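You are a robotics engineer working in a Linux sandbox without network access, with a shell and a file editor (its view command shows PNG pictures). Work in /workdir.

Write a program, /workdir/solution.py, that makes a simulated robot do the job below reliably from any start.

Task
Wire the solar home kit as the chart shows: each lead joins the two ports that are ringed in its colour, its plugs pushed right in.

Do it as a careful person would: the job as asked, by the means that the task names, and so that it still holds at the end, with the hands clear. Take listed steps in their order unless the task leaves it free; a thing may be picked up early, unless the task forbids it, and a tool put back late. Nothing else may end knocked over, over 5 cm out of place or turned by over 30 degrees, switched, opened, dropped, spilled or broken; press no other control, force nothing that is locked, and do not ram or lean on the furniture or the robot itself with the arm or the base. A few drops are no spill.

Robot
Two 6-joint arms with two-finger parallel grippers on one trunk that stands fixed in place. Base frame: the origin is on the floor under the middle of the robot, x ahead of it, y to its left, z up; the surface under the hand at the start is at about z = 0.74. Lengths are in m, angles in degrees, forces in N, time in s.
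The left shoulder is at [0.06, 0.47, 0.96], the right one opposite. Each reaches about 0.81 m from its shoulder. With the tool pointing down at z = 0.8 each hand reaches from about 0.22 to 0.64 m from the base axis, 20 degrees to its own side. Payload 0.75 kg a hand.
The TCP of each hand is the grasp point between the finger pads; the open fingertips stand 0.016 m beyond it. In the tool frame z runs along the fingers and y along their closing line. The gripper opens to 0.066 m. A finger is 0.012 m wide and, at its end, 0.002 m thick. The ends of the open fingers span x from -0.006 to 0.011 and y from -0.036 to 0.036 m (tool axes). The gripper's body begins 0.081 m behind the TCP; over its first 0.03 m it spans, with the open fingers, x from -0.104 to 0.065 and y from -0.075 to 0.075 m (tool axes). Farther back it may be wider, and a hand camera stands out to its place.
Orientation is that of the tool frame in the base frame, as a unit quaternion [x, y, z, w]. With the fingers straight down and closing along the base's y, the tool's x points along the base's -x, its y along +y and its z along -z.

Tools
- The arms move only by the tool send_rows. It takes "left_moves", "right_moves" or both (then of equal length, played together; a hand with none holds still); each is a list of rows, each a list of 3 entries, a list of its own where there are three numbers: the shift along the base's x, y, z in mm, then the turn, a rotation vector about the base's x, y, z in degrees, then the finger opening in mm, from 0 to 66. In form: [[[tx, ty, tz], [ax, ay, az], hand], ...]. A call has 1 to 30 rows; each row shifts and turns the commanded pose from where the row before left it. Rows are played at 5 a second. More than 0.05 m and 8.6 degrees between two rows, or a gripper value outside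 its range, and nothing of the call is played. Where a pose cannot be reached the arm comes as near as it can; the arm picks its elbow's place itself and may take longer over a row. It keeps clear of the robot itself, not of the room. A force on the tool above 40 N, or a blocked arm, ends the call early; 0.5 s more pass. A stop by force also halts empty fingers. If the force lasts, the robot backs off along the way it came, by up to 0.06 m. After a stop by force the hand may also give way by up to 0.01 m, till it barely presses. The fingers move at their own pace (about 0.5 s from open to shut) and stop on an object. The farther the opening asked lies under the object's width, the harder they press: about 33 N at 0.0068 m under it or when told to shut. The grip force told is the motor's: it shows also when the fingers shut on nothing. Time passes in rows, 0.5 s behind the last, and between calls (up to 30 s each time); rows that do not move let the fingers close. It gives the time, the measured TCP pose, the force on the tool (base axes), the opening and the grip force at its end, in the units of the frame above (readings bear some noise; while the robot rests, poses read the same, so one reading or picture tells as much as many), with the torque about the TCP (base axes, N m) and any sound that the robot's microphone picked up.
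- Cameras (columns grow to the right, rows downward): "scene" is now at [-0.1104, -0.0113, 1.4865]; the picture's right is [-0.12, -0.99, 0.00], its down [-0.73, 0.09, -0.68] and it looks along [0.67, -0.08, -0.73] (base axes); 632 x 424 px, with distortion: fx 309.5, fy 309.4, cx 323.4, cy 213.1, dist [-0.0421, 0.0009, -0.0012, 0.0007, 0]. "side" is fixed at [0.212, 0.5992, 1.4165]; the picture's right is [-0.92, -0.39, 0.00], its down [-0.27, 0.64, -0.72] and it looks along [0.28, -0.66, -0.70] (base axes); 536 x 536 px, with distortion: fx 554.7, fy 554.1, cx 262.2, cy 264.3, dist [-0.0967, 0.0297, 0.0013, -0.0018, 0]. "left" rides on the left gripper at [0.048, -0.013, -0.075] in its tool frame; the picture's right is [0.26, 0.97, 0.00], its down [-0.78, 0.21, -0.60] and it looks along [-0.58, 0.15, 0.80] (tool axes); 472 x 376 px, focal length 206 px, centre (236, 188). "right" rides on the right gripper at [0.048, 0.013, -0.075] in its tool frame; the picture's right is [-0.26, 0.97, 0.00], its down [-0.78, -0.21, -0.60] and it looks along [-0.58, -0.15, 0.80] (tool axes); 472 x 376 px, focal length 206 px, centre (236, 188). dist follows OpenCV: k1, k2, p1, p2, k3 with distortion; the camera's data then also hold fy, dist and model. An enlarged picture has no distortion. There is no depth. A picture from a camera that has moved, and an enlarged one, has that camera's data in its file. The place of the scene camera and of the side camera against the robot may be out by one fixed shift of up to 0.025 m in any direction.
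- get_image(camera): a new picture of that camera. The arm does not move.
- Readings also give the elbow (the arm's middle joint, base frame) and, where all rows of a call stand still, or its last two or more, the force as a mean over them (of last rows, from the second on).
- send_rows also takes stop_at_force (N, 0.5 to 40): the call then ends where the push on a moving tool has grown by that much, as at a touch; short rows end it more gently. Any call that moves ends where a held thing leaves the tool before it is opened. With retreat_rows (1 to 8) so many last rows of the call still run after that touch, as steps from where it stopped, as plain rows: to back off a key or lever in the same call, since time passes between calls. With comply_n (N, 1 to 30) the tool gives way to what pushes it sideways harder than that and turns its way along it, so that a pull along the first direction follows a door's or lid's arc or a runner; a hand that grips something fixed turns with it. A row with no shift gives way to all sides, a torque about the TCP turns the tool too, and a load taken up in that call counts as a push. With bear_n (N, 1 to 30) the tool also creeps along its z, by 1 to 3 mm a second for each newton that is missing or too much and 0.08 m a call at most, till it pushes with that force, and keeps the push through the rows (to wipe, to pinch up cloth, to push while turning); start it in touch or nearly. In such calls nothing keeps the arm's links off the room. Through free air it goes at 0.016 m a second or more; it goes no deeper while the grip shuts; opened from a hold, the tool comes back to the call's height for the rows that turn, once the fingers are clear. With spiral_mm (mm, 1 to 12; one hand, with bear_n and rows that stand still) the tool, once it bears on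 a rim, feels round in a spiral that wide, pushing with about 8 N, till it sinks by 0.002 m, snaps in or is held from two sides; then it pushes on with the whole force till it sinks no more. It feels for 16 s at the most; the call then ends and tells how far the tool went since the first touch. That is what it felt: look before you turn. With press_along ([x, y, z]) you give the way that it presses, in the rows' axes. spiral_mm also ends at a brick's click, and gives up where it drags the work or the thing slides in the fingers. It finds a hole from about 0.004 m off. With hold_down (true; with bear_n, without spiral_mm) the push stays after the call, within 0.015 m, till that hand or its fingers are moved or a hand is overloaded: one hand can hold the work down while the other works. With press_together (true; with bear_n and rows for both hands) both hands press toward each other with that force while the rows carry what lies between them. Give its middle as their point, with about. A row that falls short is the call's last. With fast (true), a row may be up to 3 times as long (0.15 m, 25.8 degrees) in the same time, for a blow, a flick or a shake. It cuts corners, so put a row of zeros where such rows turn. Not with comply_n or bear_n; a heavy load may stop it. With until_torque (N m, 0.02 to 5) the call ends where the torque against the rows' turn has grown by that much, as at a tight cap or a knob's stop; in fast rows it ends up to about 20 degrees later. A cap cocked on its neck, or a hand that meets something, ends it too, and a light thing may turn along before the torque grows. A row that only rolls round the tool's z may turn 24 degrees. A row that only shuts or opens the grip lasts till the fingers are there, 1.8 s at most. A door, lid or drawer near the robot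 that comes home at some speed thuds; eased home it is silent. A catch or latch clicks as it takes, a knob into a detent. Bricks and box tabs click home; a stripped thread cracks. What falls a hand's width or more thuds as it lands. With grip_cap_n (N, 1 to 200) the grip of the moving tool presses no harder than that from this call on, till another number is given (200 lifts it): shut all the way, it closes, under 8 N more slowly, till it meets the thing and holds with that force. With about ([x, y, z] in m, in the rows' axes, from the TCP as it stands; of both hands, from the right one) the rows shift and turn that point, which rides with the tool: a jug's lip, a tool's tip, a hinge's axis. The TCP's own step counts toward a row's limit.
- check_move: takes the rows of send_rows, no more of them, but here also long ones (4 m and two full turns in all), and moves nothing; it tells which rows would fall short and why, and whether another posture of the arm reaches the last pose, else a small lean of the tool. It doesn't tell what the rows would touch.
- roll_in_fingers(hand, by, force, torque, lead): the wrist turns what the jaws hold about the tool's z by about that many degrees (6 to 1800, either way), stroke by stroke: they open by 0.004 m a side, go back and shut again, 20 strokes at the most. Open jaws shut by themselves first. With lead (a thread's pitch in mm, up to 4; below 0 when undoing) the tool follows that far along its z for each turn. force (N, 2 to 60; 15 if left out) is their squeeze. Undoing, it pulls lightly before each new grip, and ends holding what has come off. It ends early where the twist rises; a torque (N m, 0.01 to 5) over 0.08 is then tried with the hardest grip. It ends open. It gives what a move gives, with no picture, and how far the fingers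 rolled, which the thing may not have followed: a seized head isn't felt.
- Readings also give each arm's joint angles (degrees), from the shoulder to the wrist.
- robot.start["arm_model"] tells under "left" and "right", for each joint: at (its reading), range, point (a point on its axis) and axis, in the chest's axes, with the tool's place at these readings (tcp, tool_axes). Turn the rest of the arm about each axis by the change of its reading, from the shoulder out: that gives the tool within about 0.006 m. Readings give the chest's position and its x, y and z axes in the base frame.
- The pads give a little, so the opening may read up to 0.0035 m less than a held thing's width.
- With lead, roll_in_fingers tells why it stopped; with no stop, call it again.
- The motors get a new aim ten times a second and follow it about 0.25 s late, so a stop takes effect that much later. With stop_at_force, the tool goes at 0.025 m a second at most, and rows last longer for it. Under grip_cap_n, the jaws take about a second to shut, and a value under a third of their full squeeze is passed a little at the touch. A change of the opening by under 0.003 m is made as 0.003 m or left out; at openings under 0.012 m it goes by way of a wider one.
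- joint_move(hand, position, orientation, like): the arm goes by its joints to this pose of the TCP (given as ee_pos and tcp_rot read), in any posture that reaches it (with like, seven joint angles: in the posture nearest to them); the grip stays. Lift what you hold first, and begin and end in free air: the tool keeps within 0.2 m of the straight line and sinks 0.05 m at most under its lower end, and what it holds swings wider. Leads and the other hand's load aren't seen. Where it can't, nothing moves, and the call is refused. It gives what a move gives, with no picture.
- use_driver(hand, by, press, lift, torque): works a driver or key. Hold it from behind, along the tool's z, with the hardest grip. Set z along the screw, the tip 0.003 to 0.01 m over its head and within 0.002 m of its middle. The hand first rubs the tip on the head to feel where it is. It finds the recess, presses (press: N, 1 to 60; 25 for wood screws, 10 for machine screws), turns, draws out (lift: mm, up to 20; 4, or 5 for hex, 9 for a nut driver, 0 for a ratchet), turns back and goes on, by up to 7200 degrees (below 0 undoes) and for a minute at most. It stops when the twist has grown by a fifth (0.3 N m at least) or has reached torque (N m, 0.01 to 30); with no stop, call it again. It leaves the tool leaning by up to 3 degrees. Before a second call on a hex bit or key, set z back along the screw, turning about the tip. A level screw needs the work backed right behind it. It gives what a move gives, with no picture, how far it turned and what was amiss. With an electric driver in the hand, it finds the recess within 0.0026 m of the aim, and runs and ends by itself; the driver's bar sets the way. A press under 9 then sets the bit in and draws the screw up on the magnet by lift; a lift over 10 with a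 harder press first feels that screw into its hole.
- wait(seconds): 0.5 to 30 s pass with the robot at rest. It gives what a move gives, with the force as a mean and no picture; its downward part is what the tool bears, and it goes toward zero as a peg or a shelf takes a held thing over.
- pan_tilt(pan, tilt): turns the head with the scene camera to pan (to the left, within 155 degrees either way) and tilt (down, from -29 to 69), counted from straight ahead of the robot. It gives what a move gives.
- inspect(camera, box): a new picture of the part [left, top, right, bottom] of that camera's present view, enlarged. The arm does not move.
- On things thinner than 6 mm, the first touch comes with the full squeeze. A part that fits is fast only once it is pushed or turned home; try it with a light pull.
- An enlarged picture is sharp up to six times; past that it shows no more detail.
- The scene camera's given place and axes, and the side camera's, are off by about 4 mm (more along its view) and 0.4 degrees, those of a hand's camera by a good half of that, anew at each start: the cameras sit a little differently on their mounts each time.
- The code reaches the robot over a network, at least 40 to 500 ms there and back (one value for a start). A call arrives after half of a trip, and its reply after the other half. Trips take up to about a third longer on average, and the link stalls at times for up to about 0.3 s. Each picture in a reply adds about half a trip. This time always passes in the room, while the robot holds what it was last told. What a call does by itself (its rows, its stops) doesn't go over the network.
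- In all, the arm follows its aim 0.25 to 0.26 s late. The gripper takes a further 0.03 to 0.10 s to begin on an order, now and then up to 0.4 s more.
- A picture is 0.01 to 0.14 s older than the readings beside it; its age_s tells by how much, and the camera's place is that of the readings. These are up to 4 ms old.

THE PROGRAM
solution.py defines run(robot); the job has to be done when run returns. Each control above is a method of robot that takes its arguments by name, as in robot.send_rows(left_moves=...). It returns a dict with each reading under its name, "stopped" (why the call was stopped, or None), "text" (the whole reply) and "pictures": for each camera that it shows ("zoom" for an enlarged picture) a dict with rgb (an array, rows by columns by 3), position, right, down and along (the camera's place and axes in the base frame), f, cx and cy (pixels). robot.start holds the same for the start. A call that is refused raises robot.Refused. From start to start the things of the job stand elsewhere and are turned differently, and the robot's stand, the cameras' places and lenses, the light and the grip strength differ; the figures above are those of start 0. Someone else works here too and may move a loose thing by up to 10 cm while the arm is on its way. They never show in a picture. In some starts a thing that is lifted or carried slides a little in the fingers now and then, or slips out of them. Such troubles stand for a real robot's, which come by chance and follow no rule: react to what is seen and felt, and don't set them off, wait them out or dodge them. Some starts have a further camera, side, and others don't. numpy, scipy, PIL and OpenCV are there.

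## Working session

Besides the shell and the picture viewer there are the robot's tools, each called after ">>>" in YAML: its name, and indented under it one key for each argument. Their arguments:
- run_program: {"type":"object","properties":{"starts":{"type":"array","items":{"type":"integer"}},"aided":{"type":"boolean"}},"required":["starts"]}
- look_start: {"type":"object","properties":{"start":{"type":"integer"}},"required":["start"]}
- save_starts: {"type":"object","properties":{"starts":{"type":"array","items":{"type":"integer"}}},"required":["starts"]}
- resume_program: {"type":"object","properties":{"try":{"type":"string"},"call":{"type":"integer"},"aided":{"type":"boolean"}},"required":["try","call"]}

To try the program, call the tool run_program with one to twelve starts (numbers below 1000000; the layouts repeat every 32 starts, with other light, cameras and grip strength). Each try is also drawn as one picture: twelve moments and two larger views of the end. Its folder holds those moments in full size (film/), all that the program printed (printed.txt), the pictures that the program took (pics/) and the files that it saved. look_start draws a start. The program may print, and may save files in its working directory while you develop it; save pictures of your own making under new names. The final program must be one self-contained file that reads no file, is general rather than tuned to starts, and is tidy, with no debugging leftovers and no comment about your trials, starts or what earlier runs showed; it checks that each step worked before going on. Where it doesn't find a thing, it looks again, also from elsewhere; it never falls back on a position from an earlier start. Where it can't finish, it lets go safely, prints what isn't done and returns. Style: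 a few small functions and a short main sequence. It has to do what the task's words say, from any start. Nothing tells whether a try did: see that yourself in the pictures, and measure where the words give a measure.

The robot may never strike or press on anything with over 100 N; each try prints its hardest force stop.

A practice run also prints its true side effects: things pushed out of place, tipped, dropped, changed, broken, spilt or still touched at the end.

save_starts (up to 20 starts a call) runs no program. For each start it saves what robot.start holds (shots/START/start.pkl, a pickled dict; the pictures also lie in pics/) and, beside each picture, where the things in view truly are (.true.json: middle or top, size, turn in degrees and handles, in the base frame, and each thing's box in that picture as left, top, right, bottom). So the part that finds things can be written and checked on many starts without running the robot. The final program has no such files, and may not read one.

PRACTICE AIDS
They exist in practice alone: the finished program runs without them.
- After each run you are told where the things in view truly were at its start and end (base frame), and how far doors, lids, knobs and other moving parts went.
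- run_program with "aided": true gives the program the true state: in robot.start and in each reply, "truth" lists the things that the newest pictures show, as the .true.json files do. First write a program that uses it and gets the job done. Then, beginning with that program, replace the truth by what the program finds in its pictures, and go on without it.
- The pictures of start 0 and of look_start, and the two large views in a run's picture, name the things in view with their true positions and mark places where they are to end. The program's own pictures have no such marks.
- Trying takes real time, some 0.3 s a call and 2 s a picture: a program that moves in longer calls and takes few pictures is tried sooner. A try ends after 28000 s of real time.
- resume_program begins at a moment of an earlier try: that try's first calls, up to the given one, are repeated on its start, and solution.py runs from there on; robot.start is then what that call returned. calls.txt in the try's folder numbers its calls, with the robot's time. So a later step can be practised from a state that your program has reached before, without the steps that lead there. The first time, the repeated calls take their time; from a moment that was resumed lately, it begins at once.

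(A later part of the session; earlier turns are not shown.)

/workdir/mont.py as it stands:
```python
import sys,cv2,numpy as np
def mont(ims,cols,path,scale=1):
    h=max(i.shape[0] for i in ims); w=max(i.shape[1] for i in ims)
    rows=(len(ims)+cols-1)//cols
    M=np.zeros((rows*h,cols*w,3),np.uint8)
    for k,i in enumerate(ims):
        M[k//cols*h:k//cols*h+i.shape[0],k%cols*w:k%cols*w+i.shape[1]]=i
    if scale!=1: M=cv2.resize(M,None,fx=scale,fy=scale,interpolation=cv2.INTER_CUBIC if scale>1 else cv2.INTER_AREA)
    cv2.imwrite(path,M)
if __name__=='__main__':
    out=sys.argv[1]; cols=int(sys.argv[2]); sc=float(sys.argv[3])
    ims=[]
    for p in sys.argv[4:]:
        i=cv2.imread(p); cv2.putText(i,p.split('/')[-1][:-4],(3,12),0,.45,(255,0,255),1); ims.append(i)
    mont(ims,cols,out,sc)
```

```bash
cd /workdir/runs/004_start0; ls . pics film; cat calls.txt; head -60 printed.txt
```

```text
.:
calls.txt
film
film.png
pics
printed.txt
solution.py

film:
00_0s.png
01_0s.png
02_3s.png
03_3s.png
04_3s.png
05_3s.png
06_9s.png
07_9s.png
08_9s.png
09_9s.png
10_13s.png
11_13s.png

pics:
000_left.json
000_left.png
000_right.json
000_right.png
000_scene.json
000_scene.png
000_side.json
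000_side.png
002_scene.json
002_scene.png
003_zoom.json
003_zoom.png
004_zoom.json
004_zoom.png
005_zoom.json
005_zoom.png
006_zoom.json
006_zoom.png
007_zoom.json
007_zoom.png
010_left.json
010_left.png
011_zoom.json
011_zoom.png
012_zoom.json
012_zoom.png
015_left.json
015_left.png
016_zoom.json
016_zoom.png
017_zoom.json
017_zoom.png
019_left.json
019_left.png
020_zoom.json
020_zoom.png
021_zoom.json
021_zoom.png
023_left.json
023_left.png
024_zoom.json
024_zoom.png
025_zoom.json
025_zoom.png
1 3.0 s send_rows
2 3.1 s get_image
3 3.2 s inspect
4 3.3 s inspect
5 3.4 s inspect
6 3.5 s inspect
7 3.6 s inspect
8 4.7 s wait
9 7.7 s send_rows
10 7.8 s get_image
11 7.9 s inspect
12 8.0 s inspect
13 9.1 s send_rows
14 9.2 s get_image
15 9.3 s inspect
16 9.4 s inspect
17 11.0 s send_rows
18 11.1 s get_image
19 11.2 s inspect
20 11.3 s inspect
21 12.5 s send_rows
22 12.6 s get_image
23 12.7 s inspect
24 12.8 s inspect
['Refused', 'start']
time_s: 3.0
left_ee_pos: [0.2992, 0.4194, 1.005]
left_tcp_rot: [0.0, 1.0, -0.003, -0.004]
left_contact_force: [3.9, -0.9, 1.2]
left_moment: [0.07, 0.17, -0.02]
left_opening: 0.066
left_grasp_force: 0.0
left_joint angles: [11.6, -20.3, 0.0, 121.3, 0.4, 79.5, 11.6]
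left_elbow: [0.0131, 0.4801, 1.2619]
right_ee_pos: [0.3009, -0.4208, 1.0028]
right_tcp_rot: [0.001, 1.0, 0.004, -0.003]
right_contact_force: [4.2, 0.7, 1.8]
right_moment: [-0.05, 0.14, -0.03]
right_opening: 0.066
right_grasp_force: 0.0
right_joint angles: [11.1, -20.0, 0.0, 121.5, 0.6, 78.9, 11.0]
right_elbow: [0.014, -0.479, 1.2619]
left joints allow a turn about the tool's z of: [180.0, -160.0]
right joints allow a turn about the tool's z of: [160.0, -180.0]
chest position: [0.0001, -0.0, 0.96]
chest axes: [[1.0, 0.0, 0.0], [0.0, 1.0, 0.0], [0.0, 0.0, 1.0]]
head pan, tilt: [-6.7, 47.3]
dict_keys(['stopped', 'text', 'time_s', 'left_ee_pos', 'left_tcp_rot', 'left_contact_force', 'left_moment', 'left_opening', 'left_grasp_force', 'left_joint angles', 'left_elbow', 'right_ee_pos', 'right_tcp_rot', 'right_contact_force', 'right_moment', 'right_opening', 'right_grasp_force', 'right_joint angles', 'right_elbow', "left joints allow a turn about the tool's z of", "right joints allow a turn about the tool's z of", 'chest position', 'chest axes', 'head pan, tilt', 'truth', 'pictures']) dict_keys([])
taken
5.86 times; it has an f, cx and cy of its own {'position': array([-0.1104, -0.0113,  1.4865]), 'right': array([-0.1164, -0.9932,  0.    ]), 'down': array([-0.7299,  0.0856, -0.6781]), 'along': array([ 0.6735, -0.079 , -0.7349]), 'f': 1814.7, 'cx': 1033.9, 'cy': 79.4, 'age_s': 0.023, 'rgb': (421, 632, 3)}
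5.99 times; it has an f, cx and cy of its own {'position': array([-0.1104, -0.0113,  1.4865]), 'right': array([-0.1164, -0.9932,  0.    ]), 'down': array([-0.7299,  0.0856, -0.6781]), 'along': array([ 0.6735, -0.079 , -0.7349]), 'f': 1853.8, 'cx': 471.8, 'cy': 138.7, 'age_s': 0.033, 'rgb': (421, 632, 3)}
5.99 times; it has an f, cx and cy of its own {'position': array([-0.1105, -0.0113,  1.4865]), 'right': array([-0.1165, -0.9932,  0.    ]), 'down': array([-0.7299,  0.0856, -0.6781]), 'along': array([ 0.6735, -0.079 , -0.7349]), 'f': 1853.8, 'cx': 50.3, 'cy': 138.7, 'age_s': 0.043, 'rgb': (421, 632, 3)}
5.89 times; it has an f, cx and cy of its own {'position': array([-0.1104, -0.0113,  1.4865]), 'right': array([-0.1165, -0.9932,  0.    ]), 'down': array([-0.7299,  0.0856, -0.6781]), 'along': array([ 0.6735, -0.079 , -0.7349]), 'f': 1822.3, 'cx': 917.4, 'cy': -99.7, 'age_s': 0.03, 'rgb': (421, 632, 3)}
2.29 times; it has an f, cx and cy of its own {'position': array([-0.1104, -0.0113,  1.4865]), 'right': array([-0.1164, -0.9932,  0.    ]), 'down': array([-0.7299,  0.0856, -0.6781]), 'along': array([ 0.6735, -0.079 , -0.7349]), 'f': 708.3, 'cx': 407.4, 'cy': 99.6, 'age_s': 0.04, 'rgb': (421, 632, 3)}
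time_s: 7.7
left_ee_pos: [0.3973, 0.0537, 0.8456]
left_tcp_rot: [0.003, 1.0, 0.003, 0.002]
left_contact_force: [-5.3, 6.6, 0.5]
left_moment: [-0.14, -0.03, 0.03]
left_opening: 0.0202
left_grasp_force: 0.1
left_joint angles: [51.1, 43.7, 0.0, 63.8, -0.4, 72.7, 50.8]
left_elbow: [0.217, 0.2749, 1.136]
right_ee_pos: [0.3004, -0.421, 1.0024]
right_tcp_rot: [0.001, 1.0, 0.005, -0.003]
right_contact_force: [3.7, 0.9, 1.1]
right_moment: [-0.09, 0.11, -0.01]
right_opening: 0.066
right_grasp_force: 0.0
right_joint angles: [11.0, -20.1, 0.0, 121.7, 0.6, 78.8, 11.0]
right_elbow: [0.0128, -0.4789, 1.262]
left joints allow a turn about the tool's z of: [220.0, -120.0]
chest position: [0.0001, -0.0, 0.96]
chest axes: [[1.0, 0.0, 0.0], [0.0, 1.0, 0.0], [0.0, 0.0, 1.0]]
head pan, tilt: [-6.7, 47.3]
2.00 times; it has an f, cx and cy of its own {'position': array([0.3499, 0.0395, 0.9198]), 'right': array([-0.2496,  0.9684,  0.0053]), 'down': array([0.7751, 0.1965, 0.6005]), 'along': array([ 0.5804,  0.1539, -0.7997]), 'f': 412.5, 'cx': 236.0, 'cy': 188.0, 'age_s': 0.048, 'rgb': (376, 472, 3)}
time_s: 9.1
left_ee_pos: [0.4414, 0.0498, 0.7986]
left_tcp_rot: [-0.003, 1.0, 0.002, 0.0]
left_contact_force: [-6.3, 7.8, 0.5]
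left_moment: [-0.04, -0.12, -0.04]
left_opening: 0.0202
left_grasp_force: 0.0
left_joint angles: [47.8, 55.0, 0.0, 51.3, -0.1, 73.8, 48.2]
```

View /workdir/runs/004_start0/film.png

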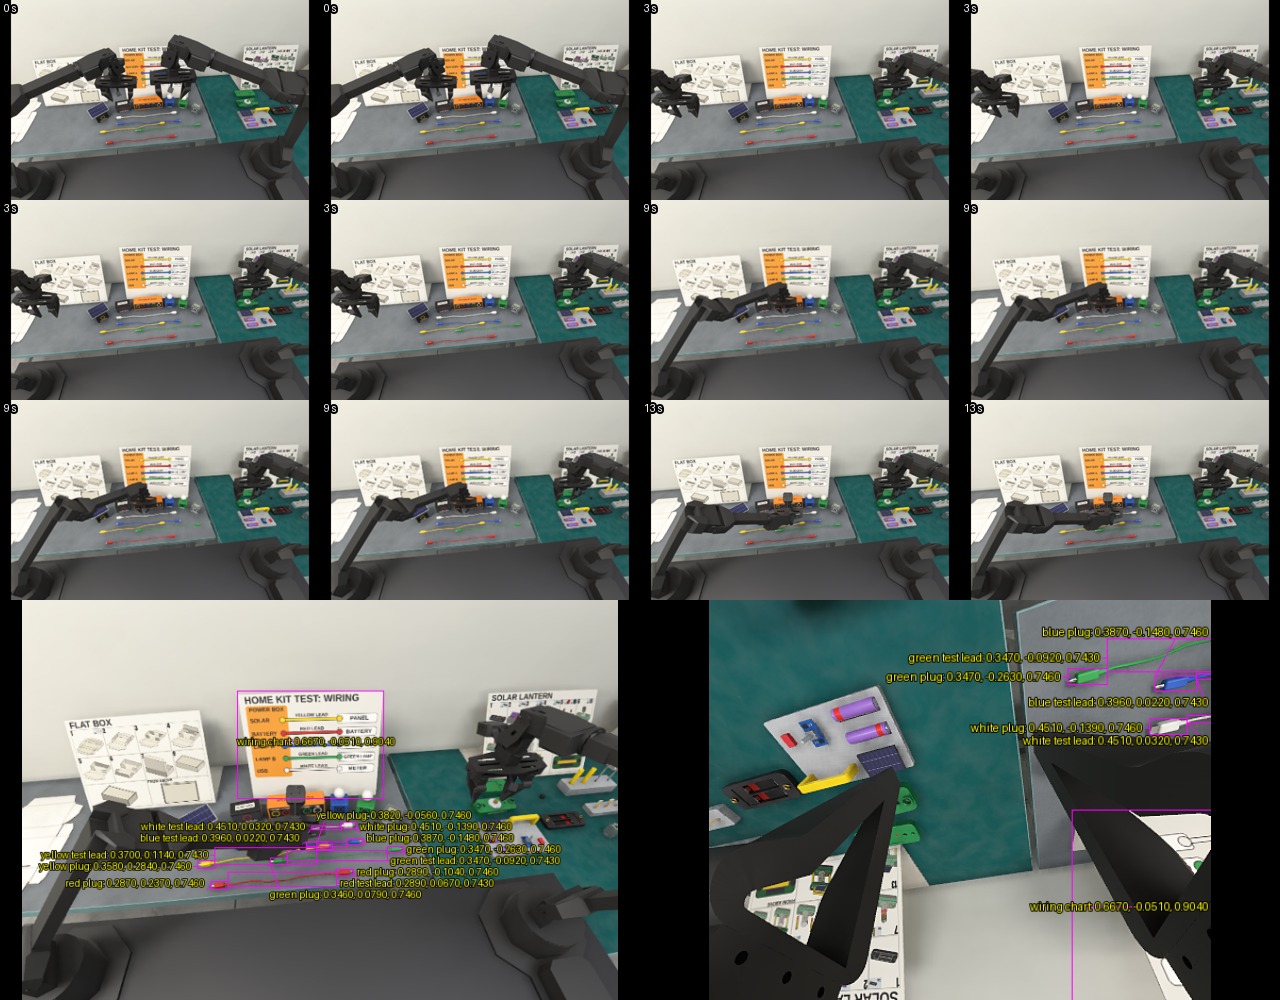

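```bash
cd /workdir; P=runs/004_start0/pics; python3 mont.py v/a.png 2 1.5 $P/00[3-6]_zoom.png; python3 mont.py v/b.png 4 1 $P/0{10,15,19,23}_left.png $P/0{11,16,20,24}_zoom.png $P/0{12,17,21,25}_zoom.png
```

```text
(no output)
```

View /workdir/v/a.png

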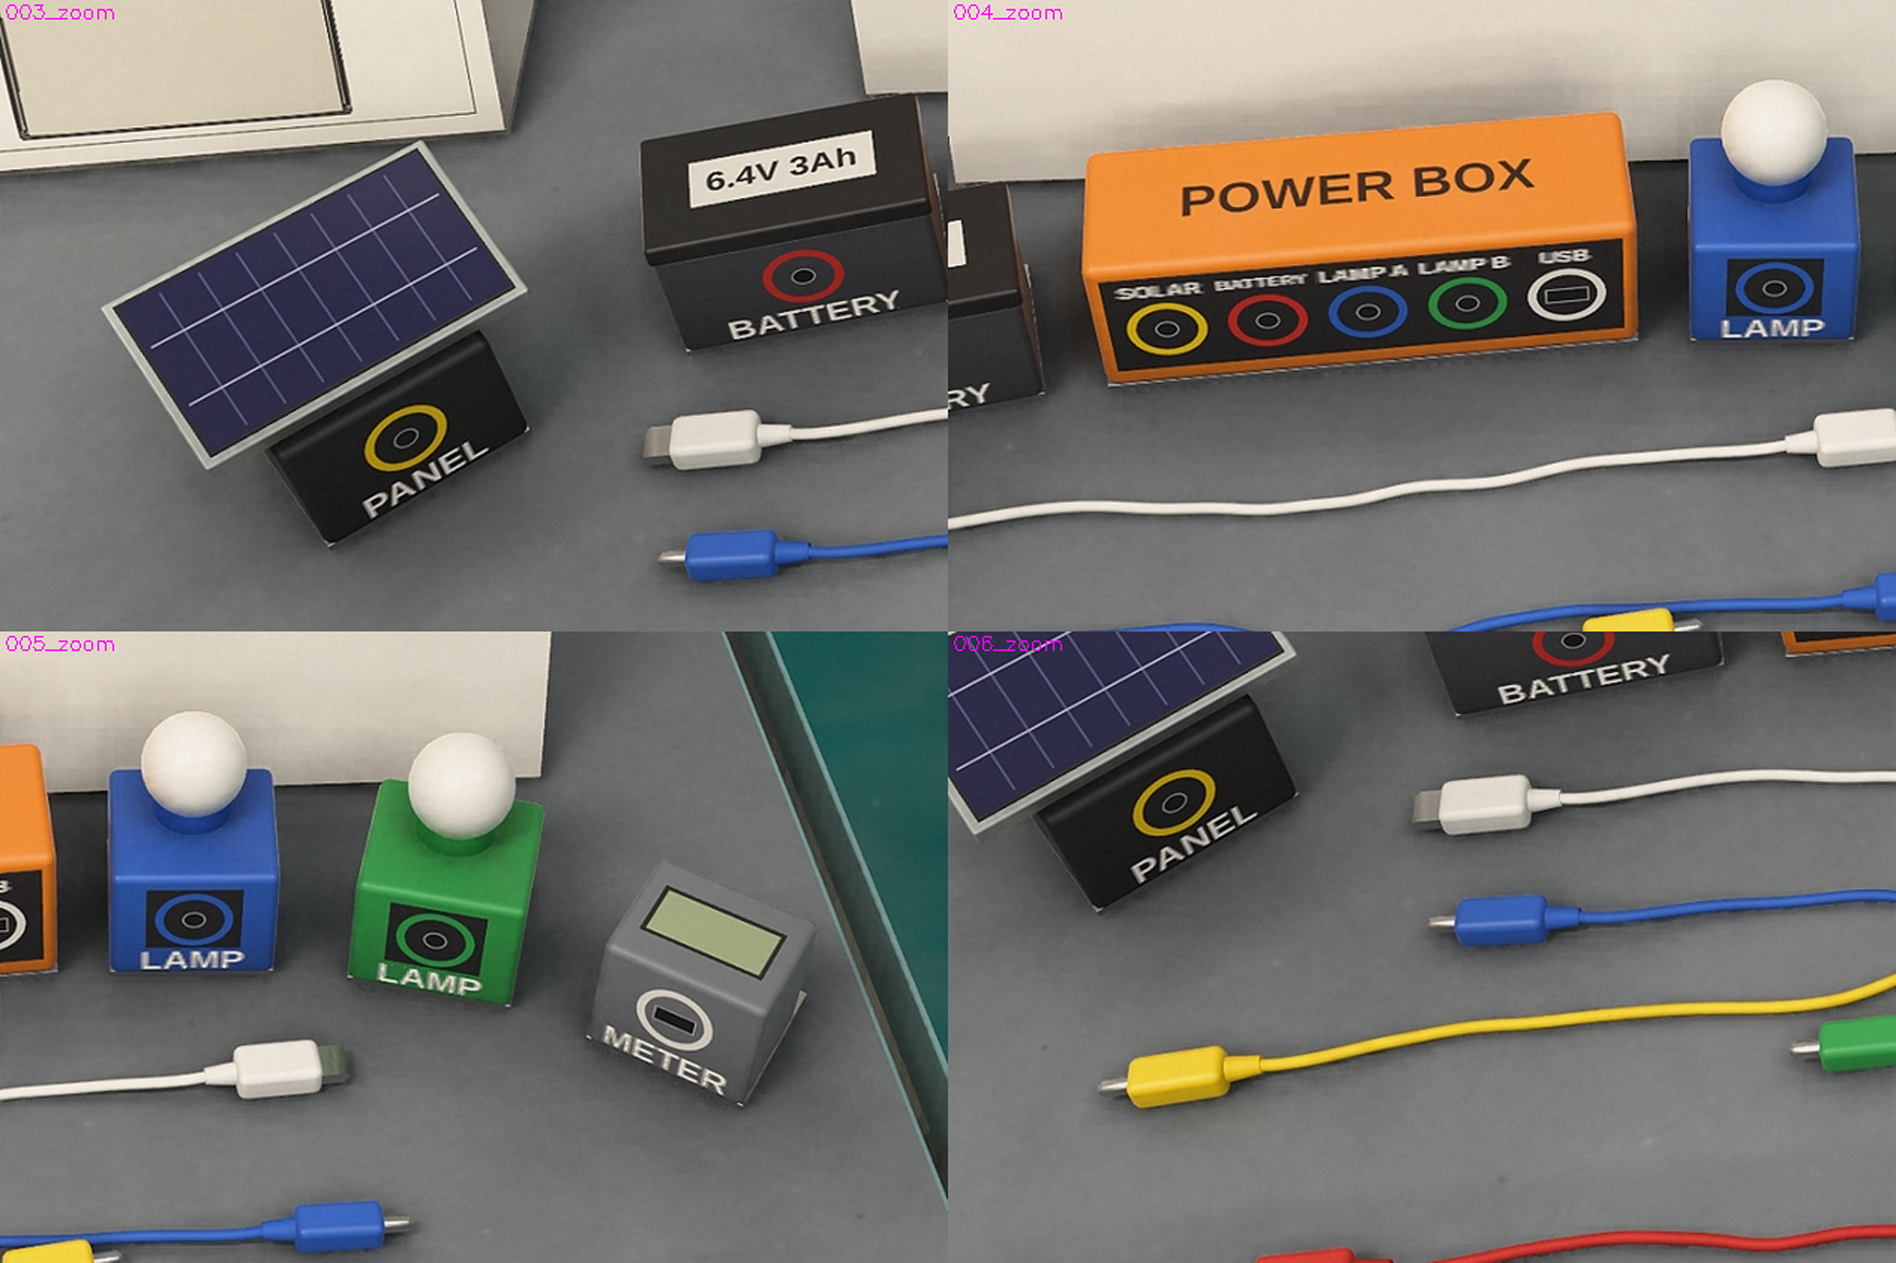

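View /workdir/v/b.png

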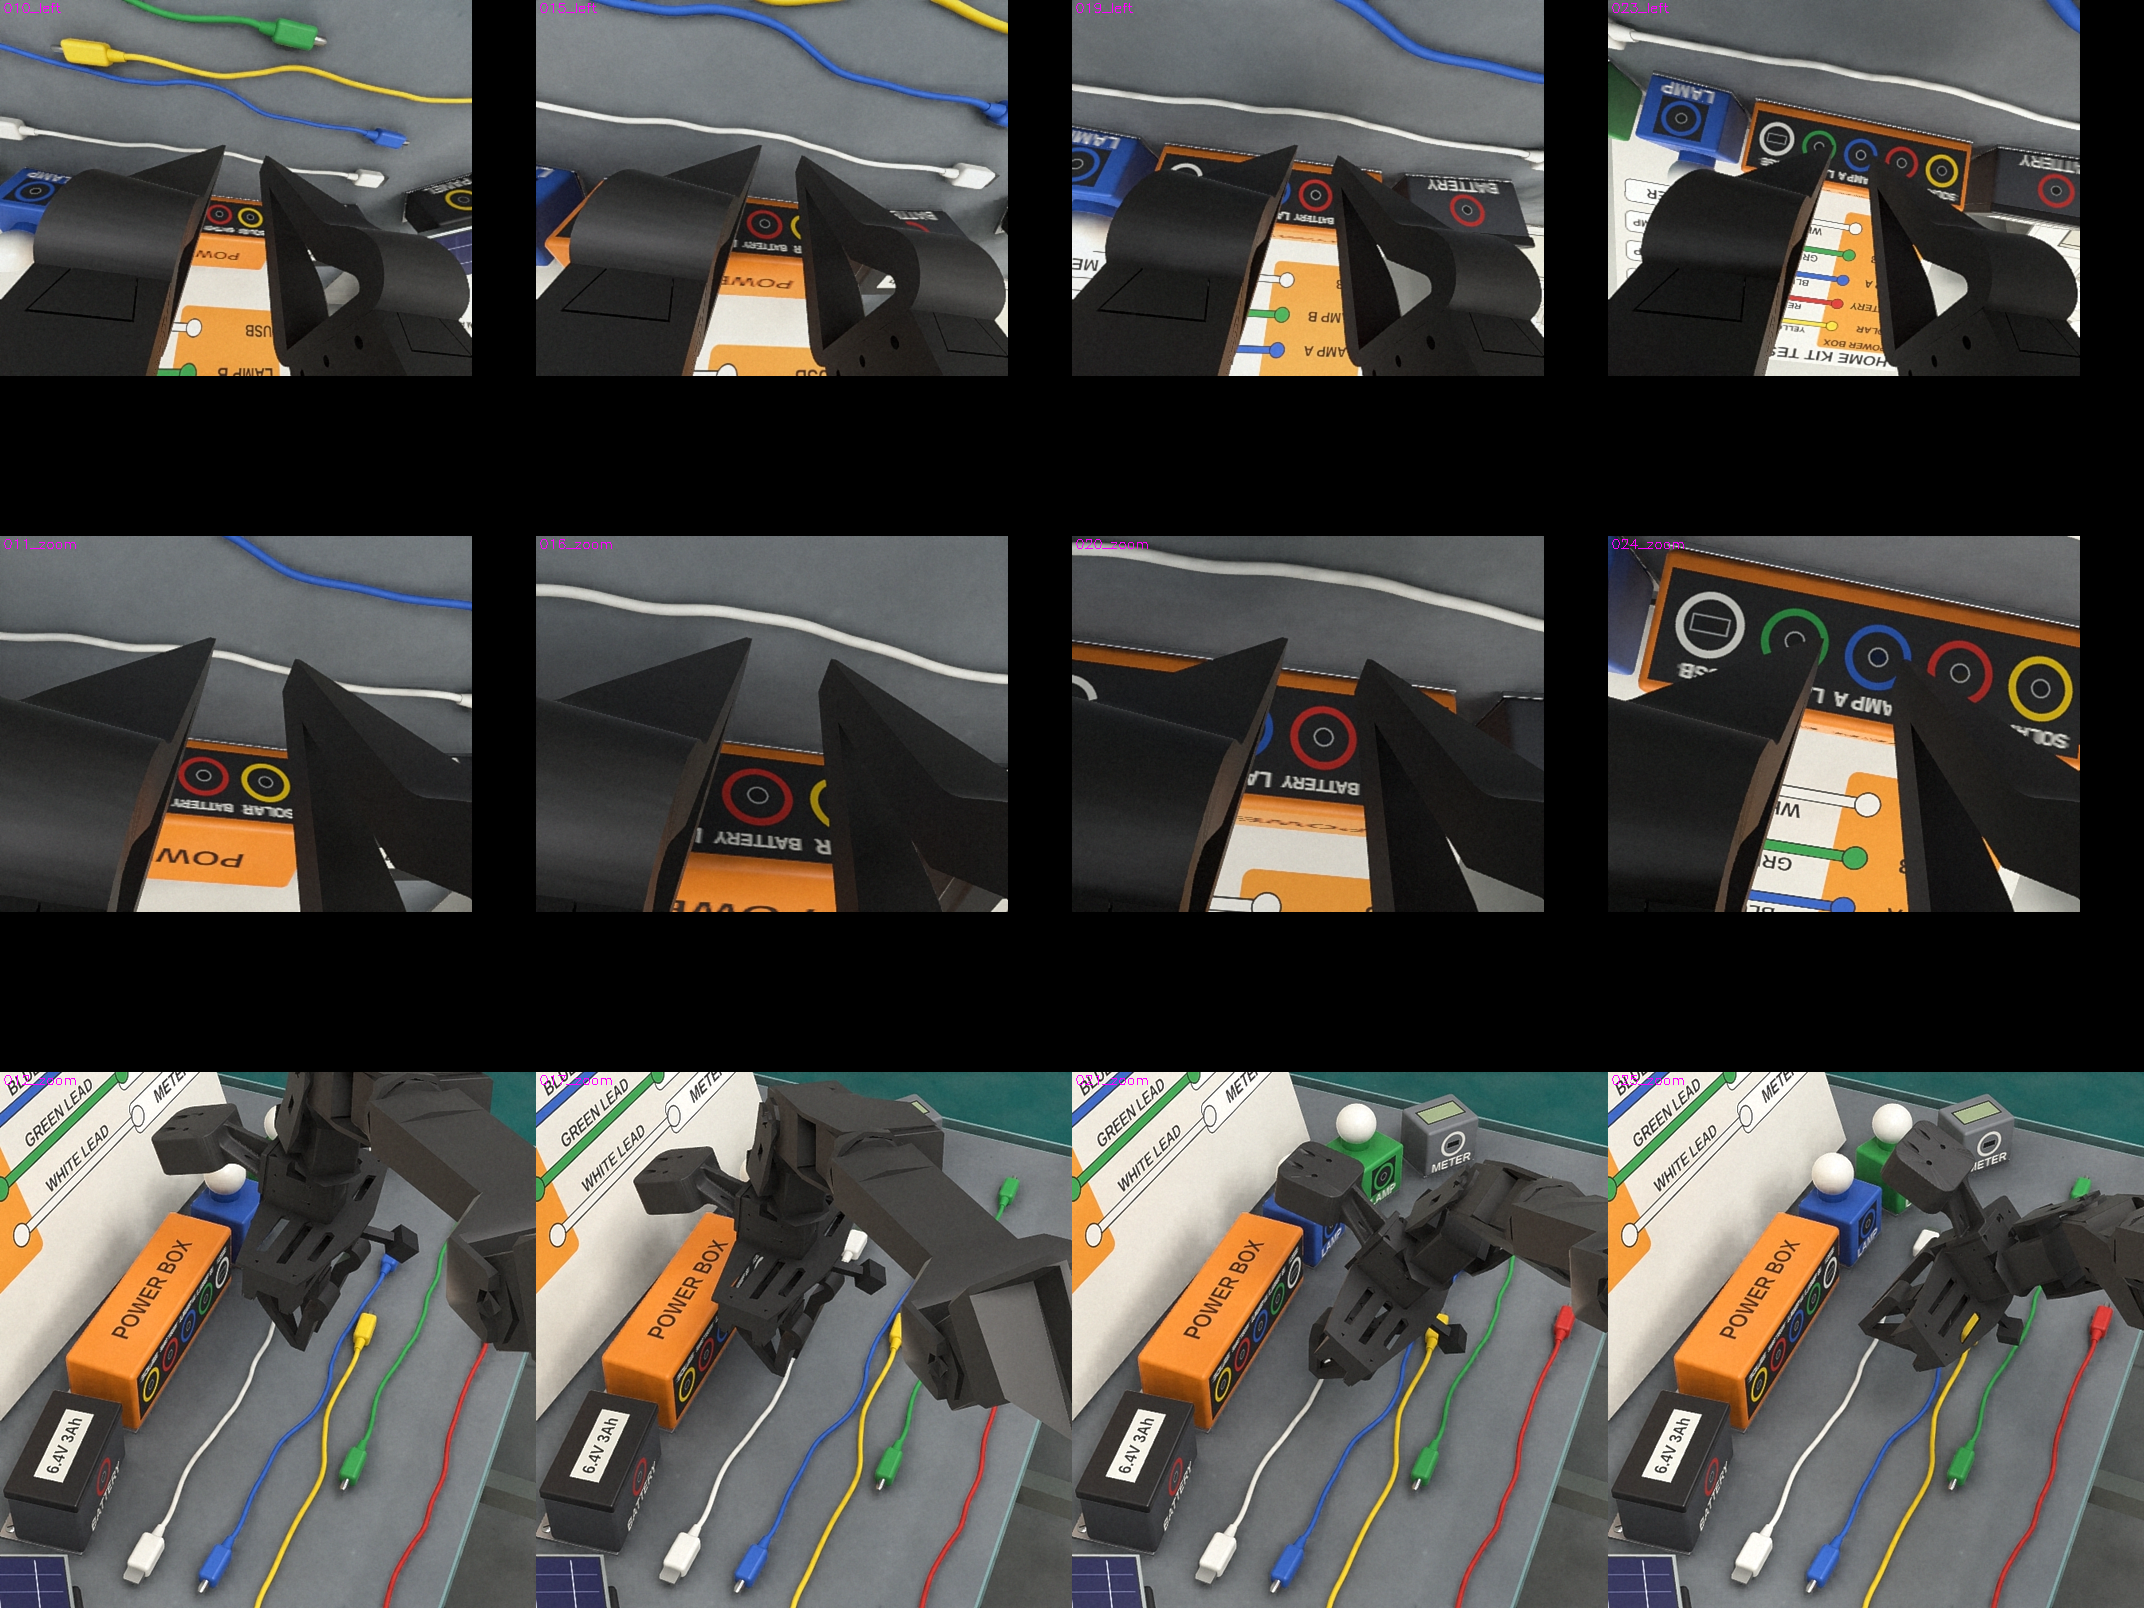

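```bash
cd /workdir
cat > devlib.py <<'EOF'
import numpy as np, pickle, cv2, os
from scipy.spatial.transform import Rotation as Rot
DOWN=Rot.from_quat([0,1,0,0])
def ori(yaw,tilt,roll=0): return Rot.from_euler('ZYX',[yaw,-tilt,roll],degrees=True)*DOWN
LOG=[]
class Arm:
    def __init__(s,robot,hand):
        s.robot,s.hand=robot,hand; s.r=robot.start
        s.p,s.R=s.pose(); s.g=s.r[hand+'_opening']*1000; s.g=min(66,s.g)
    def pose(s): return np.array(s.r[s.hand+'_ee_pos']),Rot.from_quat(s.r[s.hand+'_tcp_rot'])
    def rows(s,rows,**k):
        s.r=s.robot.send_rows(**{s.hand+'_moves':[[[float(x) for x in a],[float(x) for x in b],float(g)] for a,b,g in rows]},**k)
        for a,b,g in rows:
            s.p=s.p+np.array(a)/1000; s.R=Rot.from_rotvec(b,degrees=True)*s.R; s.g=g
        if s.r['stopped']: print('STOP',s.r['stopped'])
        return s.r
    def go(s,p=None,R=None,g=None,v=35,w=7,still=1,**k):
        p=s.p if p is None else np.array(p); R=s.R if R is None else R; g=s.g if g is None else g
        d=(p-s.p)*1000; a=(R*s.R.inv()).as_rotvec(degrees=True)
        n=int(max(np.linalg.norm(d)/v,np.linalg.norm(a)/w))+1
        rows=[[d/n,a/n,g]]*n+[[[0,0,0],[0,0,0],g]]*still
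        for i in range(0,len(rows),30): s.rows(rows[i:i+30],**k)
        return s.r
    def show(s,tag=''):
        p,R=s.pose()
        print(tag,'t',s.r['time_s'],'pos',p,'err',np.round((p-s.p)*1000,1),'rot',np.round((R*s.R.inv()).as_rotvec(degrees=True),1),'F',s.r[s.hand+'_contact_force'],'op',s.r[s.hand+'_opening'],s.r[s.hand+'_grasp_force'])
    def snap(s,box=None,tag=''):
        z=s.robot.inspect(camera=s.hand,box=box) if box else s.robot.get_image(camera=s.hand)
        pic=z['pictures']['zoom' if box else s.hand]
        LOG.append(dict(tag=tag,hand=s.hand,pic=pic,r={k:v for k,v in s.r.items() if k!='pictures'},cmd=(s.p.copy(),s.R.as_quat())))
        return pic
def dump(): pickle.dump(LOG,open('log.pkl','wb'))
EOF
cat > exp.py <<'EOF'
def run(robot):
    print(os.getcwd(), os.path.exists('/workdir/devlib.py'))
    A={h:Arm(robot,h) for h in ('left','right')}
    park={'left':[0.30,0.42,1.0],'right':[0.30,-0.42,1.0]}
    for h in A: A[h].go(park[h],ori(0,0),66)
    z=robot.inspect(camera='scene',box=[245,190,350,260]); LOG.append(dict(tag='scene',pic=z['pictures']['zoom']))
    C=np.array([0.52,0.02,0.765])
    for h in A:
        a=A[h]
        for yaw,tilt,off in [(0,20,(-.09,0,.08)),(0,20,(-.06,0,.04)),(0,40,(-.07,0,.04)),(0,0,(-.11,0,.08)),(35,20,(-.08,-.05,.06)),(-35,20,(-.08,.05,.06)),(35,35,(-.10,-.07,.07)),(-35,35,(-.10,.07,.07)),(0,20,(-.14,.08,.08)),(0,20,(-.14,-.08,.08)),(0,45,(-.16,0,.15)),(60,20,(-.10,-.07,.08)),(-60,20,(-.10,.07,.08)),(0,20,(-.06,0,.04))]:
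            a.go(C+off+np.array([.02,0,-.0]),ori(yaw,tilt+8),66); a.show(f'{h} {yaw} {tilt}'); a.snap([79,30,393,280],'cal')
        a.go(C+[-.05,0,.02],ori(0,30),66)
        for ax in range(3):
            for st in [2,2,2,2,-2,-2,-2,-2]:
                d=np.zeros(3); d[ax]=st/1000; a.go(a.p+d); a.show(f'step {ax} {st}')
                if h=='left': a.snap([118,60,354,248],'step')
        a.go(a.p+[-.05,0,.1]); a.go(park[h],ori(0,0))
    dump()
EOF
cat devlib.py exp.py > solution.py
```

```text
(no output)
```

>>> run_program:
  starts: [0]

```text
start 0: the program ran to its end; ended at 134 s after 137 calls; force stops 0; side effects: none; picture: runs/005_start0/film.png
truly, at the start (base frame, m): yellow test lead middle [0.37, 0.114, 0.743]; yellow plug middle [0.358, 0.284, 0.746], turned 4.0 degrees; yellow plug middle [0.382, -0.056, 0.746], turned -176.0 degrees; red test lead middle [0.289, 0.067, 0.743]; red plug middle [0.287, 0.237, 0.746], turned 0.0 degrees; red plug middle [0.289, -0.104, 0.746], turned -180.0 degrees; blue test lead middle [0.396, 0.022, 0.743]; blue plug middle [0.404, 0.193, 0.746], turned -3.0 degrees; blue plug middle [0.387, -0.148, 0.746], turned 177.0 degrees; green test lead middle [0.347, -0.092, 0.743]; green plug middle [0.346, 0.079, 0.746], turned 0.0 degrees; green plug middle [0.347, -0.263, 0.746], turned -180.0 degrees; white test lead middle [0.451, 0.032, 0.743]; white plug middle [0.45, 0.202, 0.746], turned 0.0 degrees; white plug middle [0.451, -0.139, 0.746], turned -180.0 degrees; wiring chart middle [0.667, -0.051, 0.904], turned -94.0 degrees
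truly, at the end (base frame, m): yellow test lead middle [0.37, 0.114, 0.743]; yellow plug middle [0.358, 0.284, 0.746], turned 4.0 degrees; yellow plug middle [0.382, -0.056, 0.746], turned -176.0 degrees; red test lead middle [0.289, 0.067, 0.743]; red plug middle [0.287, 0.237, 0.746], turned 0.0 degrees; red plug middle [0.289, -0.104, 0.746], turned -180.0 degrees; blue test lead middle [0.396, 0.022, 0.743]; blue plug middle [0.404, 0.193, 0.746], turned -3.0 degrees; blue plug middle [0.387, -0.148, 0.746], turned 177.0 degrees; green test lead middle [0.347, -0.092, 0.743]; green plug middle [0.346, 0.079, 0.746], turned 0.0 degrees; green plug middle [0.347, -0.263, 0.746], turned -180.0 degrees; white test lead middle [0.451, 0.032, 0.743]; white plug middle [0.45, 0.202, 0.746], turned 0.0 degrees; white plug middle [0.451, -0.139, 0.746], turned -180.0 degrees; lantern cell middle [0.302, -0.58, 0.756], turned -90.0 degrees
39.7 -107.6   50.5] rot [12.5 -8.5 35.5] F [-0.9, -1.7, 0.7] op 0.066 0.0
step 0 -2 t 110.4 pos [ 0.4362 -0.0876  0.8354] err [ -37.8 -107.6   50.4] rot [12.6 -8.5 35.4] F [1.3, 0.0, 0.3] op 0.066 0.1
step 0 -2 t 111.4 pos [ 0.4338 -0.0881  0.8334] err [ -38.2 -108.1   48.4] rot [12.5 -8.3 35.4] F [1.9, -0.2, -0.8] op 0.066 0.0
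step 0 -2 t 112.3 pos [ 0.4323 -0.0875  0.8328] err [ -37.7 -107.5   47.8] rot [12.5 -8.3 35.4] F [3.1, 1.4, -0.8] op 0.066 0.1
step 1 2 t 113.3 pos [ 0.4314 -0.0869  0.8327] err [ -38.6 -108.9   47.7] rot [12.6 -8.3 35.5] F [0.4, 0.5, -0.1] op 0.066 0.1
step 1 2 t 114.3 pos [ 0.4299 -0.0851  0.8327] err [ -40.1 -109.1   47.7] rot [12.6 -8.3 35.7] F [-0.5, -0.5, 0.6] op 0.066 0.0
step 1 2 t 115.3 pos [ 0.4297 -0.0846  0.8329] err [ -40.3 -110.6   47.9] rot [12.6 -8.3 35.5] F [-2.0, -3.3, 2.6] op 0.066 0.0
step 1 2 t 116.2 pos [ 0.4287 -0.0829  0.8334] err [ -41.3 -110.9   48.4] rot [12.8 -8.5 35.6] F [-3.2, -2.5, 2.1] op 0.066 0.0
step 1 -2 t 117.2 pos [ 0.429  -0.0825  0.8338] err [ -41.  -108.5   48.8] rot [12.8 -8.6 35.7] F [-2.0, -1.8, 0.4] op 0.066 0.1
step 1 -2 t 118.2 pos [ 0.429  -0.0826  0.8338] err [ -41.  -106.6   48.8] rot [12.8 -8.6 35.7] F [1.8, 0.1, 0.1] op 0.066 0.0
step 1 -2 t 119.2 pos [ 0.4287 -0.0836  0.8326] err [ -41.3 -105.6   47.6] rot [12.7 -8.4 35.8] F [2.6, 1.1, -0.7] op 0.066 0.0
step 1 -2 t 120.4 pos [ 0.4286 -0.0851  0.8318] err [ -41.4 -105.1   46.8] rot [12.5 -8.3 35.6] F [3.2, 1.6, -1.9] op 0.066 0.0
step 2 2 t 121.3 pos [ 0.4292 -0.0861  0.8317] err [ -40.8 -106.1   44.7] rot [12.5 -8.3 35.6] F [2.8, 3.0, -2.1] op 0.066 0.1
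step 2 2 t 122.3 pos [ 0.429  -0.0862  0.8316] err [ -41.  -106.2   42.6] rot [12.5 -8.2 35.6] F [4.0, 3.0, -3.3] op 0.066 0.0
step 2 2 t 123.3 pos [ 0.4284 -0.0866  0.8316] err [ -41.6 -106.6   40.6] rot [12.4 -8.1 35.8] F [4.2, 4.7, -4.9] op 0.066 0.1
step 2 2 t 124.3 pos [ 0.4282 -0.087   0.8323] err [ -41.8 -107.    39.3] rot [12.4 -7.9 35.8] F [3.2, 3.4, -3.9] op 0.066 0.0
step 2 -2 t 125.3 pos [ 0.4284 -0.0873  0.8324] err [ -41.6 -107.3   41.4] rot [12.4 -7.9 35.8] F [1.7, 3.2, -1.9] op 0.066 0.1
step 2 -2 t 126.2 pos [ 0.4284 -0.0874  0.8326] err [ -41.6 -107.4   43.6] rot [12.4 -7.9 35.7] F [2.5, 2.6, -2.3] op 0.066 0.0
step 2 -2 t 127.2 pos [ 0.4287 -0.0874  0.833 ] err [ -41.3 -107.4   46. ] rot [12.5 -7.9 35.6] F [2.5, 2.0, -1.7] op 0.066 0.0
step 2 -2 t 128.4 pos [ 0.4294 -0.0873  0.8335] err [ -40.6 -107.3   48.5] rot [12.5 -8.3 35.6] F [1.2, 0.4, 0.5] op 0.066 0.1
```

```bash
cd /workdir/runs/005_start0; ls; cut -c1-260 printed.txt | head -62; cd /workdir;  python3 mont.py v/a.png 7 0.55 $(ls runs/005_start0/pics/*zoom.png | sed -n '2,15p;40,53p')
```

```text
calls.txt
film
film.png
log.pkl
pics
printed.txt
solution.py
/workdir/runs/005_start0 True
left 0 20 t 8.8 pos [0.4449 0.0239 0.8442] err [-5.1  3.9 -0.8] rot [-0.   0.3 -0.5] F [-4.3, 7.8, 1.4] op 0.066 0.1
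left 0 20 t 10.1 pos [0.4751 0.0243 0.8032] err [-4.9  4.3 -1.8] rot [ 0.3  0.3 -0.2] F [-6.1, 7.4, 1.8] op 0.066 0.1
left 0 40 t 11.6 pos [0.4659 0.0253 0.7886] err [ -4.1   5.3 -16.4] rot [ 1.3  0.7 -0.4] F [4.2, -7.6, -5.1] op 0.066 0.0
left 0 0 t 13.7 pos [0.4267 0.0227 0.8444] err [-3.3  2.7 -0.6] rot [-0.1 -0.1 -0.2] F [-5.8, 8.5, 0.4] op 0.066 0.1
left 35 20 t 15.2 pos [ 0.4447 -0.0072  0.8273] err [-15.3  22.8   2.3] rot [ -2.    7.7 -13.8] F [-4.0, 8.1, 1.5] op 0.066 0.1
left -35 20 t 18.3 pos [0.4444 0.0937 0.8217] err [-15.6  23.7  -3.3] rot [  6.5   6.7 -13.2] F [6.1, -4.4, -3.0] op 0.066 0.0
left 35 35 t 21.1 pos [ 0.4256 -0.0212  0.8381] err [-14.4  28.8   3.1] rot [  0.9  10.2 -16.3] F [-4.4, 8.4, 1.1] op 0.066 0.0
left -35 35 t 24.3 pos [0.4235 0.1193 0.8334] err [-16.5  29.3  -1.6] rot [  9.5   4.7 -15.8] F [4.8, -3.7, -3.8] op 0.066 0.1
left 0 20 t 26.4 pos [0.3829 0.1319 0.845 ] err [-17.1  31.9  -0. ] rot [  2.3   8.7 -16.6] F [-0.3, 1.5, -4.0] op 0.066 0.1
left 0 20 t 28.2 pos [ 0.3832 -0.0285  0.8499] err [-16.8  31.5   4.9] rot [  1.7   7.9 -16.9] F [-4.4, 7.9, -0.3] op 0.066 0.0
left 0 45 t 29.9 pos [0.3659 0.0499 0.9119] err [-14.1  29.9  -3.1] rot [  9.6   8.6 -14.6] F [3.4, -7.6, -1.5] op 0.066 0.1
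left 60 20 t 32.4 pos [ 0.4174 -0.01    0.8617] err [-22.6  40.   16.7] rot [ -2.1   2.3 -26.6] F [-0.9, 2.3, 0.9] op 0.066 0.0
left -60 20 t 37.0 pos [0.4113 0.132  0.8568] err [-28.7  42.   11.8] rot [  3.6   3.7 -26.5] F [-2.2, 0.4, -2.0] op 0.066 0.0
left 0 20 t 39.6 pos [0.4532 0.0625 0.8229] err [-26.8  42.5  17.9] rot [  0.1   4.1 -26.6] F [-4.3, 6.5, 0.5] op 0.066 0.0
step 0 2 t 41.8 pos [0.4466 0.0607 0.8063] err [-25.4  40.7  21.3] rot [  0.9   4.1 -26.6] F [0.9, -1.4, 2.1] op 0.066 0.0
step 0 2 t 42.9 pos [0.447  0.0614 0.8046] err [-27.   41.4  19.6] rot [  1.    4.2 -26.7] F [-4.0, 4.2, 1.4] op 0.066 0.1
step 0 2 t 44.0 pos [0.4484 0.0618 0.8044] err [-27.6  41.8  19.4] rot [  1.    4.  -26.7] F [-5.5, 5.4, 1.3] op 0.066 0.0
step 0 2 t 45.1 pos [0.4507 0.0617 0.8042] err [-27.3  41.7  19.2] rot [  1.1   4.  -26.6] F [-3.2, 3.7, 1.2] op 0.066 0.1
step 0 -2 t 46.1 pos [0.4507 0.0617 0.8041] err [-25.3  41.7  19.1] rot [  1.    4.  -26.7] F [-0.9, 1.9, 1.3] op 0.066 0.0
step 0 -2 t 47.2 pos [0.4501 0.0617 0.8036] err [-23.9  41.7  18.6] rot [  1.1   4.2 -26.3] F [1.1, -1.5, 0.5] op 0.066 0.1
step 0 -2 t 48.3 pos [0.4472 0.0628 0.8011] err [-24.8  42.8  16.1] rot [  1.3   4.4 -26.4] F [3.0, -3.7, 0.8] op 0.066 0.1
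step 0 -2 t 49.4 pos [0.4449 0.0622 0.8   ] err [-25.1  42.2  15. ] rot [  1.3   4.4 -26.3] F [3.4, -3.3, -0.3] op 0.066 0.1
step 1 2 t 50.5 pos [0.4429 0.0645 0.7968] err [-27.1  42.5  11.8] rot [  1.6   4.8 -26.5] F [3.6, -5.5, -1.3] op 0.066 0.0
step 1 2 t 51.6 pos [0.4424 0.0657 0.7955] err [-27.6  41.7  10.5] rot [  1.5   4.9 -26.5] F [3.9, -5.1, -1.6] op 0.066 0.0
step 1 2 t 52.7 pos [0.4418 0.0685 0.793 ] err [-28.2  42.5   8. ] rot [  1.7   5.1 -26.4] F [5.4, -5.6, -3.5] op 0.066 0.0
step 1 2 t 53.8 pos [0.4416 0.0706 0.7915] err [-28.4  42.6   6.5] rot [  1.8   5.1 -26.3] F [3.7, -6.7, -4.0] op 0.066 0.1
step 1 -2 t 54.9 pos [0.4417 0.0706 0.7917] err [-28.3  44.6   6.7] rot [  1.8   5.2 -26.3] F [1.4, 0.4, -2.9] op 0.066 0.0
step 1 -2 t 56.0 pos [0.4419 0.0706 0.792 ] err [-28.1  46.6   7. ] rot [  1.8   5.2 -26.3] F [-0.7, 0.8, -3.3] op 0.066 0.2
step 1 -2 t 57.1 pos [0.4422 0.0681 0.7941] err [-27.8  46.1   9.1] rot [  1.6   4.9 -26.5] F [-1.1, 1.1, -2.3] op 0.066 0.1
step 1 -2 t 58.2 pos [0.4432 0.0666 0.7963] err [-26.8  46.6  11.3] rot [  1.6   4.8 -26.4] F [-2.5, 3.2, -0.4] op 0.066 0.0
step 2 2 t 59.3 pos [0.443  0.0666 0.7967] err [-27.   46.6   9.7] rot [  1.7   4.8 -26.4] F [-1.3, 1.7, -1.1] op 0.066 0.1
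step 2 2 t 60.4 pos [0.4431 0.0666 0.797 ] err [-26.9  46.6   8. ] rot [  1.7   4.9 -26.4] F [-0.6, 1.3, -3.1] op 0.066 0.1
step 2 2 t 61.4 pos [0.4422 0.0664 0.7973] err [-27.8  46.4   6.3] rot [  1.8   5.1 -26.3] F [-0.6, 1.0, -2.4] op 0.066 0.1
step 2 2 t 62.8 pos [0.4418 0.0669 0.7976] err [-28.2  46.9   4.6] rot [  2.    5.2 -26.4] F [-1.1, 0.6, -3.9] op 0.066 0.1
step 2 -2 t 63.9 pos [0.4422 0.0665 0.7984] err [-27.8  46.5   7.4] rot [  1.9   5.1 -26.4] F [-0.8, 1.9, -1.9] op 0.066 0.0
step 2 -2 t 65.0 pos [0.4425 0.0656 0.7988] err [-27.5  45.6   9.8] rot [  1.8   5.1 -26.4] F [-0.6, -1.5, -0.8] op 0.066 0.2
step 2 -2 t 66.1 pos [0.4428 0.0651 0.7992] err [-27.2  45.1  12.2] rot [  1.7   4.9 -26.4] F [-0.7, 1.7, -0.3] op 0.066 0.1
step 2 -2 t 67.1 pos [0.4432 0.0648 0.7996] err [-26.8  44.8  14.6] rot [  1.6   4.8 -26.4] F [-2.4, 2.2, 0.9] op 0.066 0.0
right 0 20 t 76.1 pos [0.4469 0.0162 0.8433] err [-3.1 -3.8 -1.7] rot [0.1 0.3 0.6] F [-4.8, -9.1, 0.6] op 0.066 0.0
right 0 20 t 77.3 pos [0.4771 0.0131 0.8033] err [-2.9 -6.9 -1.7] rot [-0.2  0.2 -0.1] F [-5.8, -8.4, 1.5] op 0.066 0.1
right 0 40 t 78.8 pos [0.4651 0.0123 0.7865] err [ -4.9  -7.7 -18.5] rot [-1.5  1.1  0.5] F [5.5, 10.2, -4.1] op 0.066 0.0
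right 0 0 t 80.9 pos [0.428  0.0156 0.843 ] err [-2.  -4.4 -2. ] rot [ 0.2 -0.  -0.2] F [-7.3, -11.9, 0.2] op 0.066 0.0
right 35 20 t 83.0 pos [ 0.4535 -0.0356  0.8096] err [ -6.5  -5.6 -15.4] rot [-0.9  1.7 -0. ] F [6.2, 7.0, -4.0] op 0.066 0.0
right -35 20 t 85.3 pos [0.4583 0.0323 0.8265] err [ -1.7 -37.7   1.5] rot [ 0.5 -0.4 24. ] F [-1.3, -3.7, 1.9] op 0.066 0.1
right 35 35 t 88.7 pos [ 0.4351 -0.0876  0.8249] err [ -4.9 -37.6 -10.1] rot [-5.2 -1.6 23.4] F [3.4, 4.2, -5.0] op 0.066 0.1
right -35 35 t 89.6 pos [ 0.4326 -0.0815  0.8268] err [  -7.4 -171.5   -8.2] rot [-4.8  2.  88.9] F [-0.7, -0.3, -0.4] op 0.066 0.1
right 0 20 t 91.8 pos [ 0.3943 -0.0689  0.8456] err [  -5.7 -168.9    0.6] rot [18.9 -2.3 87. ] F [-4.6, -4.0, 1.3] op 0.066 0.1
right 0 20 t 93.6 pos [ 0.3965 -0.2268  0.8439] err [  -3.5 -166.8   -1.1] rot [19.5 -1.9 86.8] F [4.8, 1.5, -4.0] op 0.066 0.0
right 0 45 t 95.3 pos [ 0.3773 -0.1491  0.9121] err [  -2.7 -169.1   -2.9] rot [-19.6  -1.7  87.6] F [5.4, 2.3, -3.0] op 0.066 0.1
right 60 20 t 98.2 pos [ 0.435  -0.218   0.8482] err [  -5.  -168.     3.2] rot [12.7 15.5 86.7] F [-8.6, -3.7, 1.3] op 0.066 0.1
right -60 20 t 102.6 pos [ 0.433  -0.0918  0.8365] err [  -7.  -181.8   -8.5] rot [  8.5 -15.7  93.5] F [-1.5, -0.8, -1.5] op 0.066 0.0
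right 0 20 t 103.5 pos [ 0.4324 -0.0898  0.8374] err [ -47.6 -109.8   32.4] rot [13.  -8.7 35.6] F [-1.9, 0.3, -1.6] op 0.066 0.1
step 0 2 t 105.5 pos [ 0.4319 -0.086   0.8383] err [ -40.1 -106.    53.3] rot [12.7 -8.8 35.6] F [-1.3, -2.4, 0.5] op 0.066 0.2
step 0 2 t 106.5 pos [ 0.4327 -0.0872  0.8355] err [ -41.3 -107.2   50.5] rot [12.5 -8.6 35.6] F [-3.4, -2.7, 1.7] op 0.066 0.1
step 0 2 t 107.4 pos [ 0.4339 -0.0877  0.8349] err [ -42.1 -107.7   49.9] rot [12.4 -8.5 35.5] F [-3.8, -2.1, 2.8] op 0.066 0.0
step 0 2 t 108.4 pos [ 0.4362 -0.0876  0.8355] err [ -41.8 -107.6   50.5] rot [12.5 -8.7 35.5] F [-4.0, -2.2, 3.0] op 0.066 0.0
step 0 -2 t 109.4 pos [ 0.4363 -0.0876  0.8355] err [ -39.7 -107.6   50.5] rot [12.5 -8.5 35.5] F [-0.9, -1.7, 0.7] op 0.066 0.0
step 0 -2 t 110.4 pos [ 0.4362 -0.0876  0.8354] err [ -37.8 -107.6   50.4] rot [12.6 -8.5 35.4] F [1.3, 0.0, 0.3] op 0.066 0.1
step 0 -2 t 111.4 pos [ 0.4338 -0.0881  0.8334] err [ -38.2 -108.1   48.4] rot [12.5 -8.3 35.4] F [1.9, -0.2, -0.8] op 0.066 0.0
step 0 -2 t 112.3 pos [ 0.4323 -0.0875  0.8328] err [ -37.7 -107.5   47.8] rot [12.5 -8.3 35.4] F [3.1, 1.4, -0.8] op 0.066 0.1
step 1 2 t 113.3 pos [ 0.4314 -0.0869  0.8327] err [ -38.6 -108.9   47.7] rot [12.6 -8.3 35.5] F [0.4, 0.5, -0.1] op 0.066 0.1
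```

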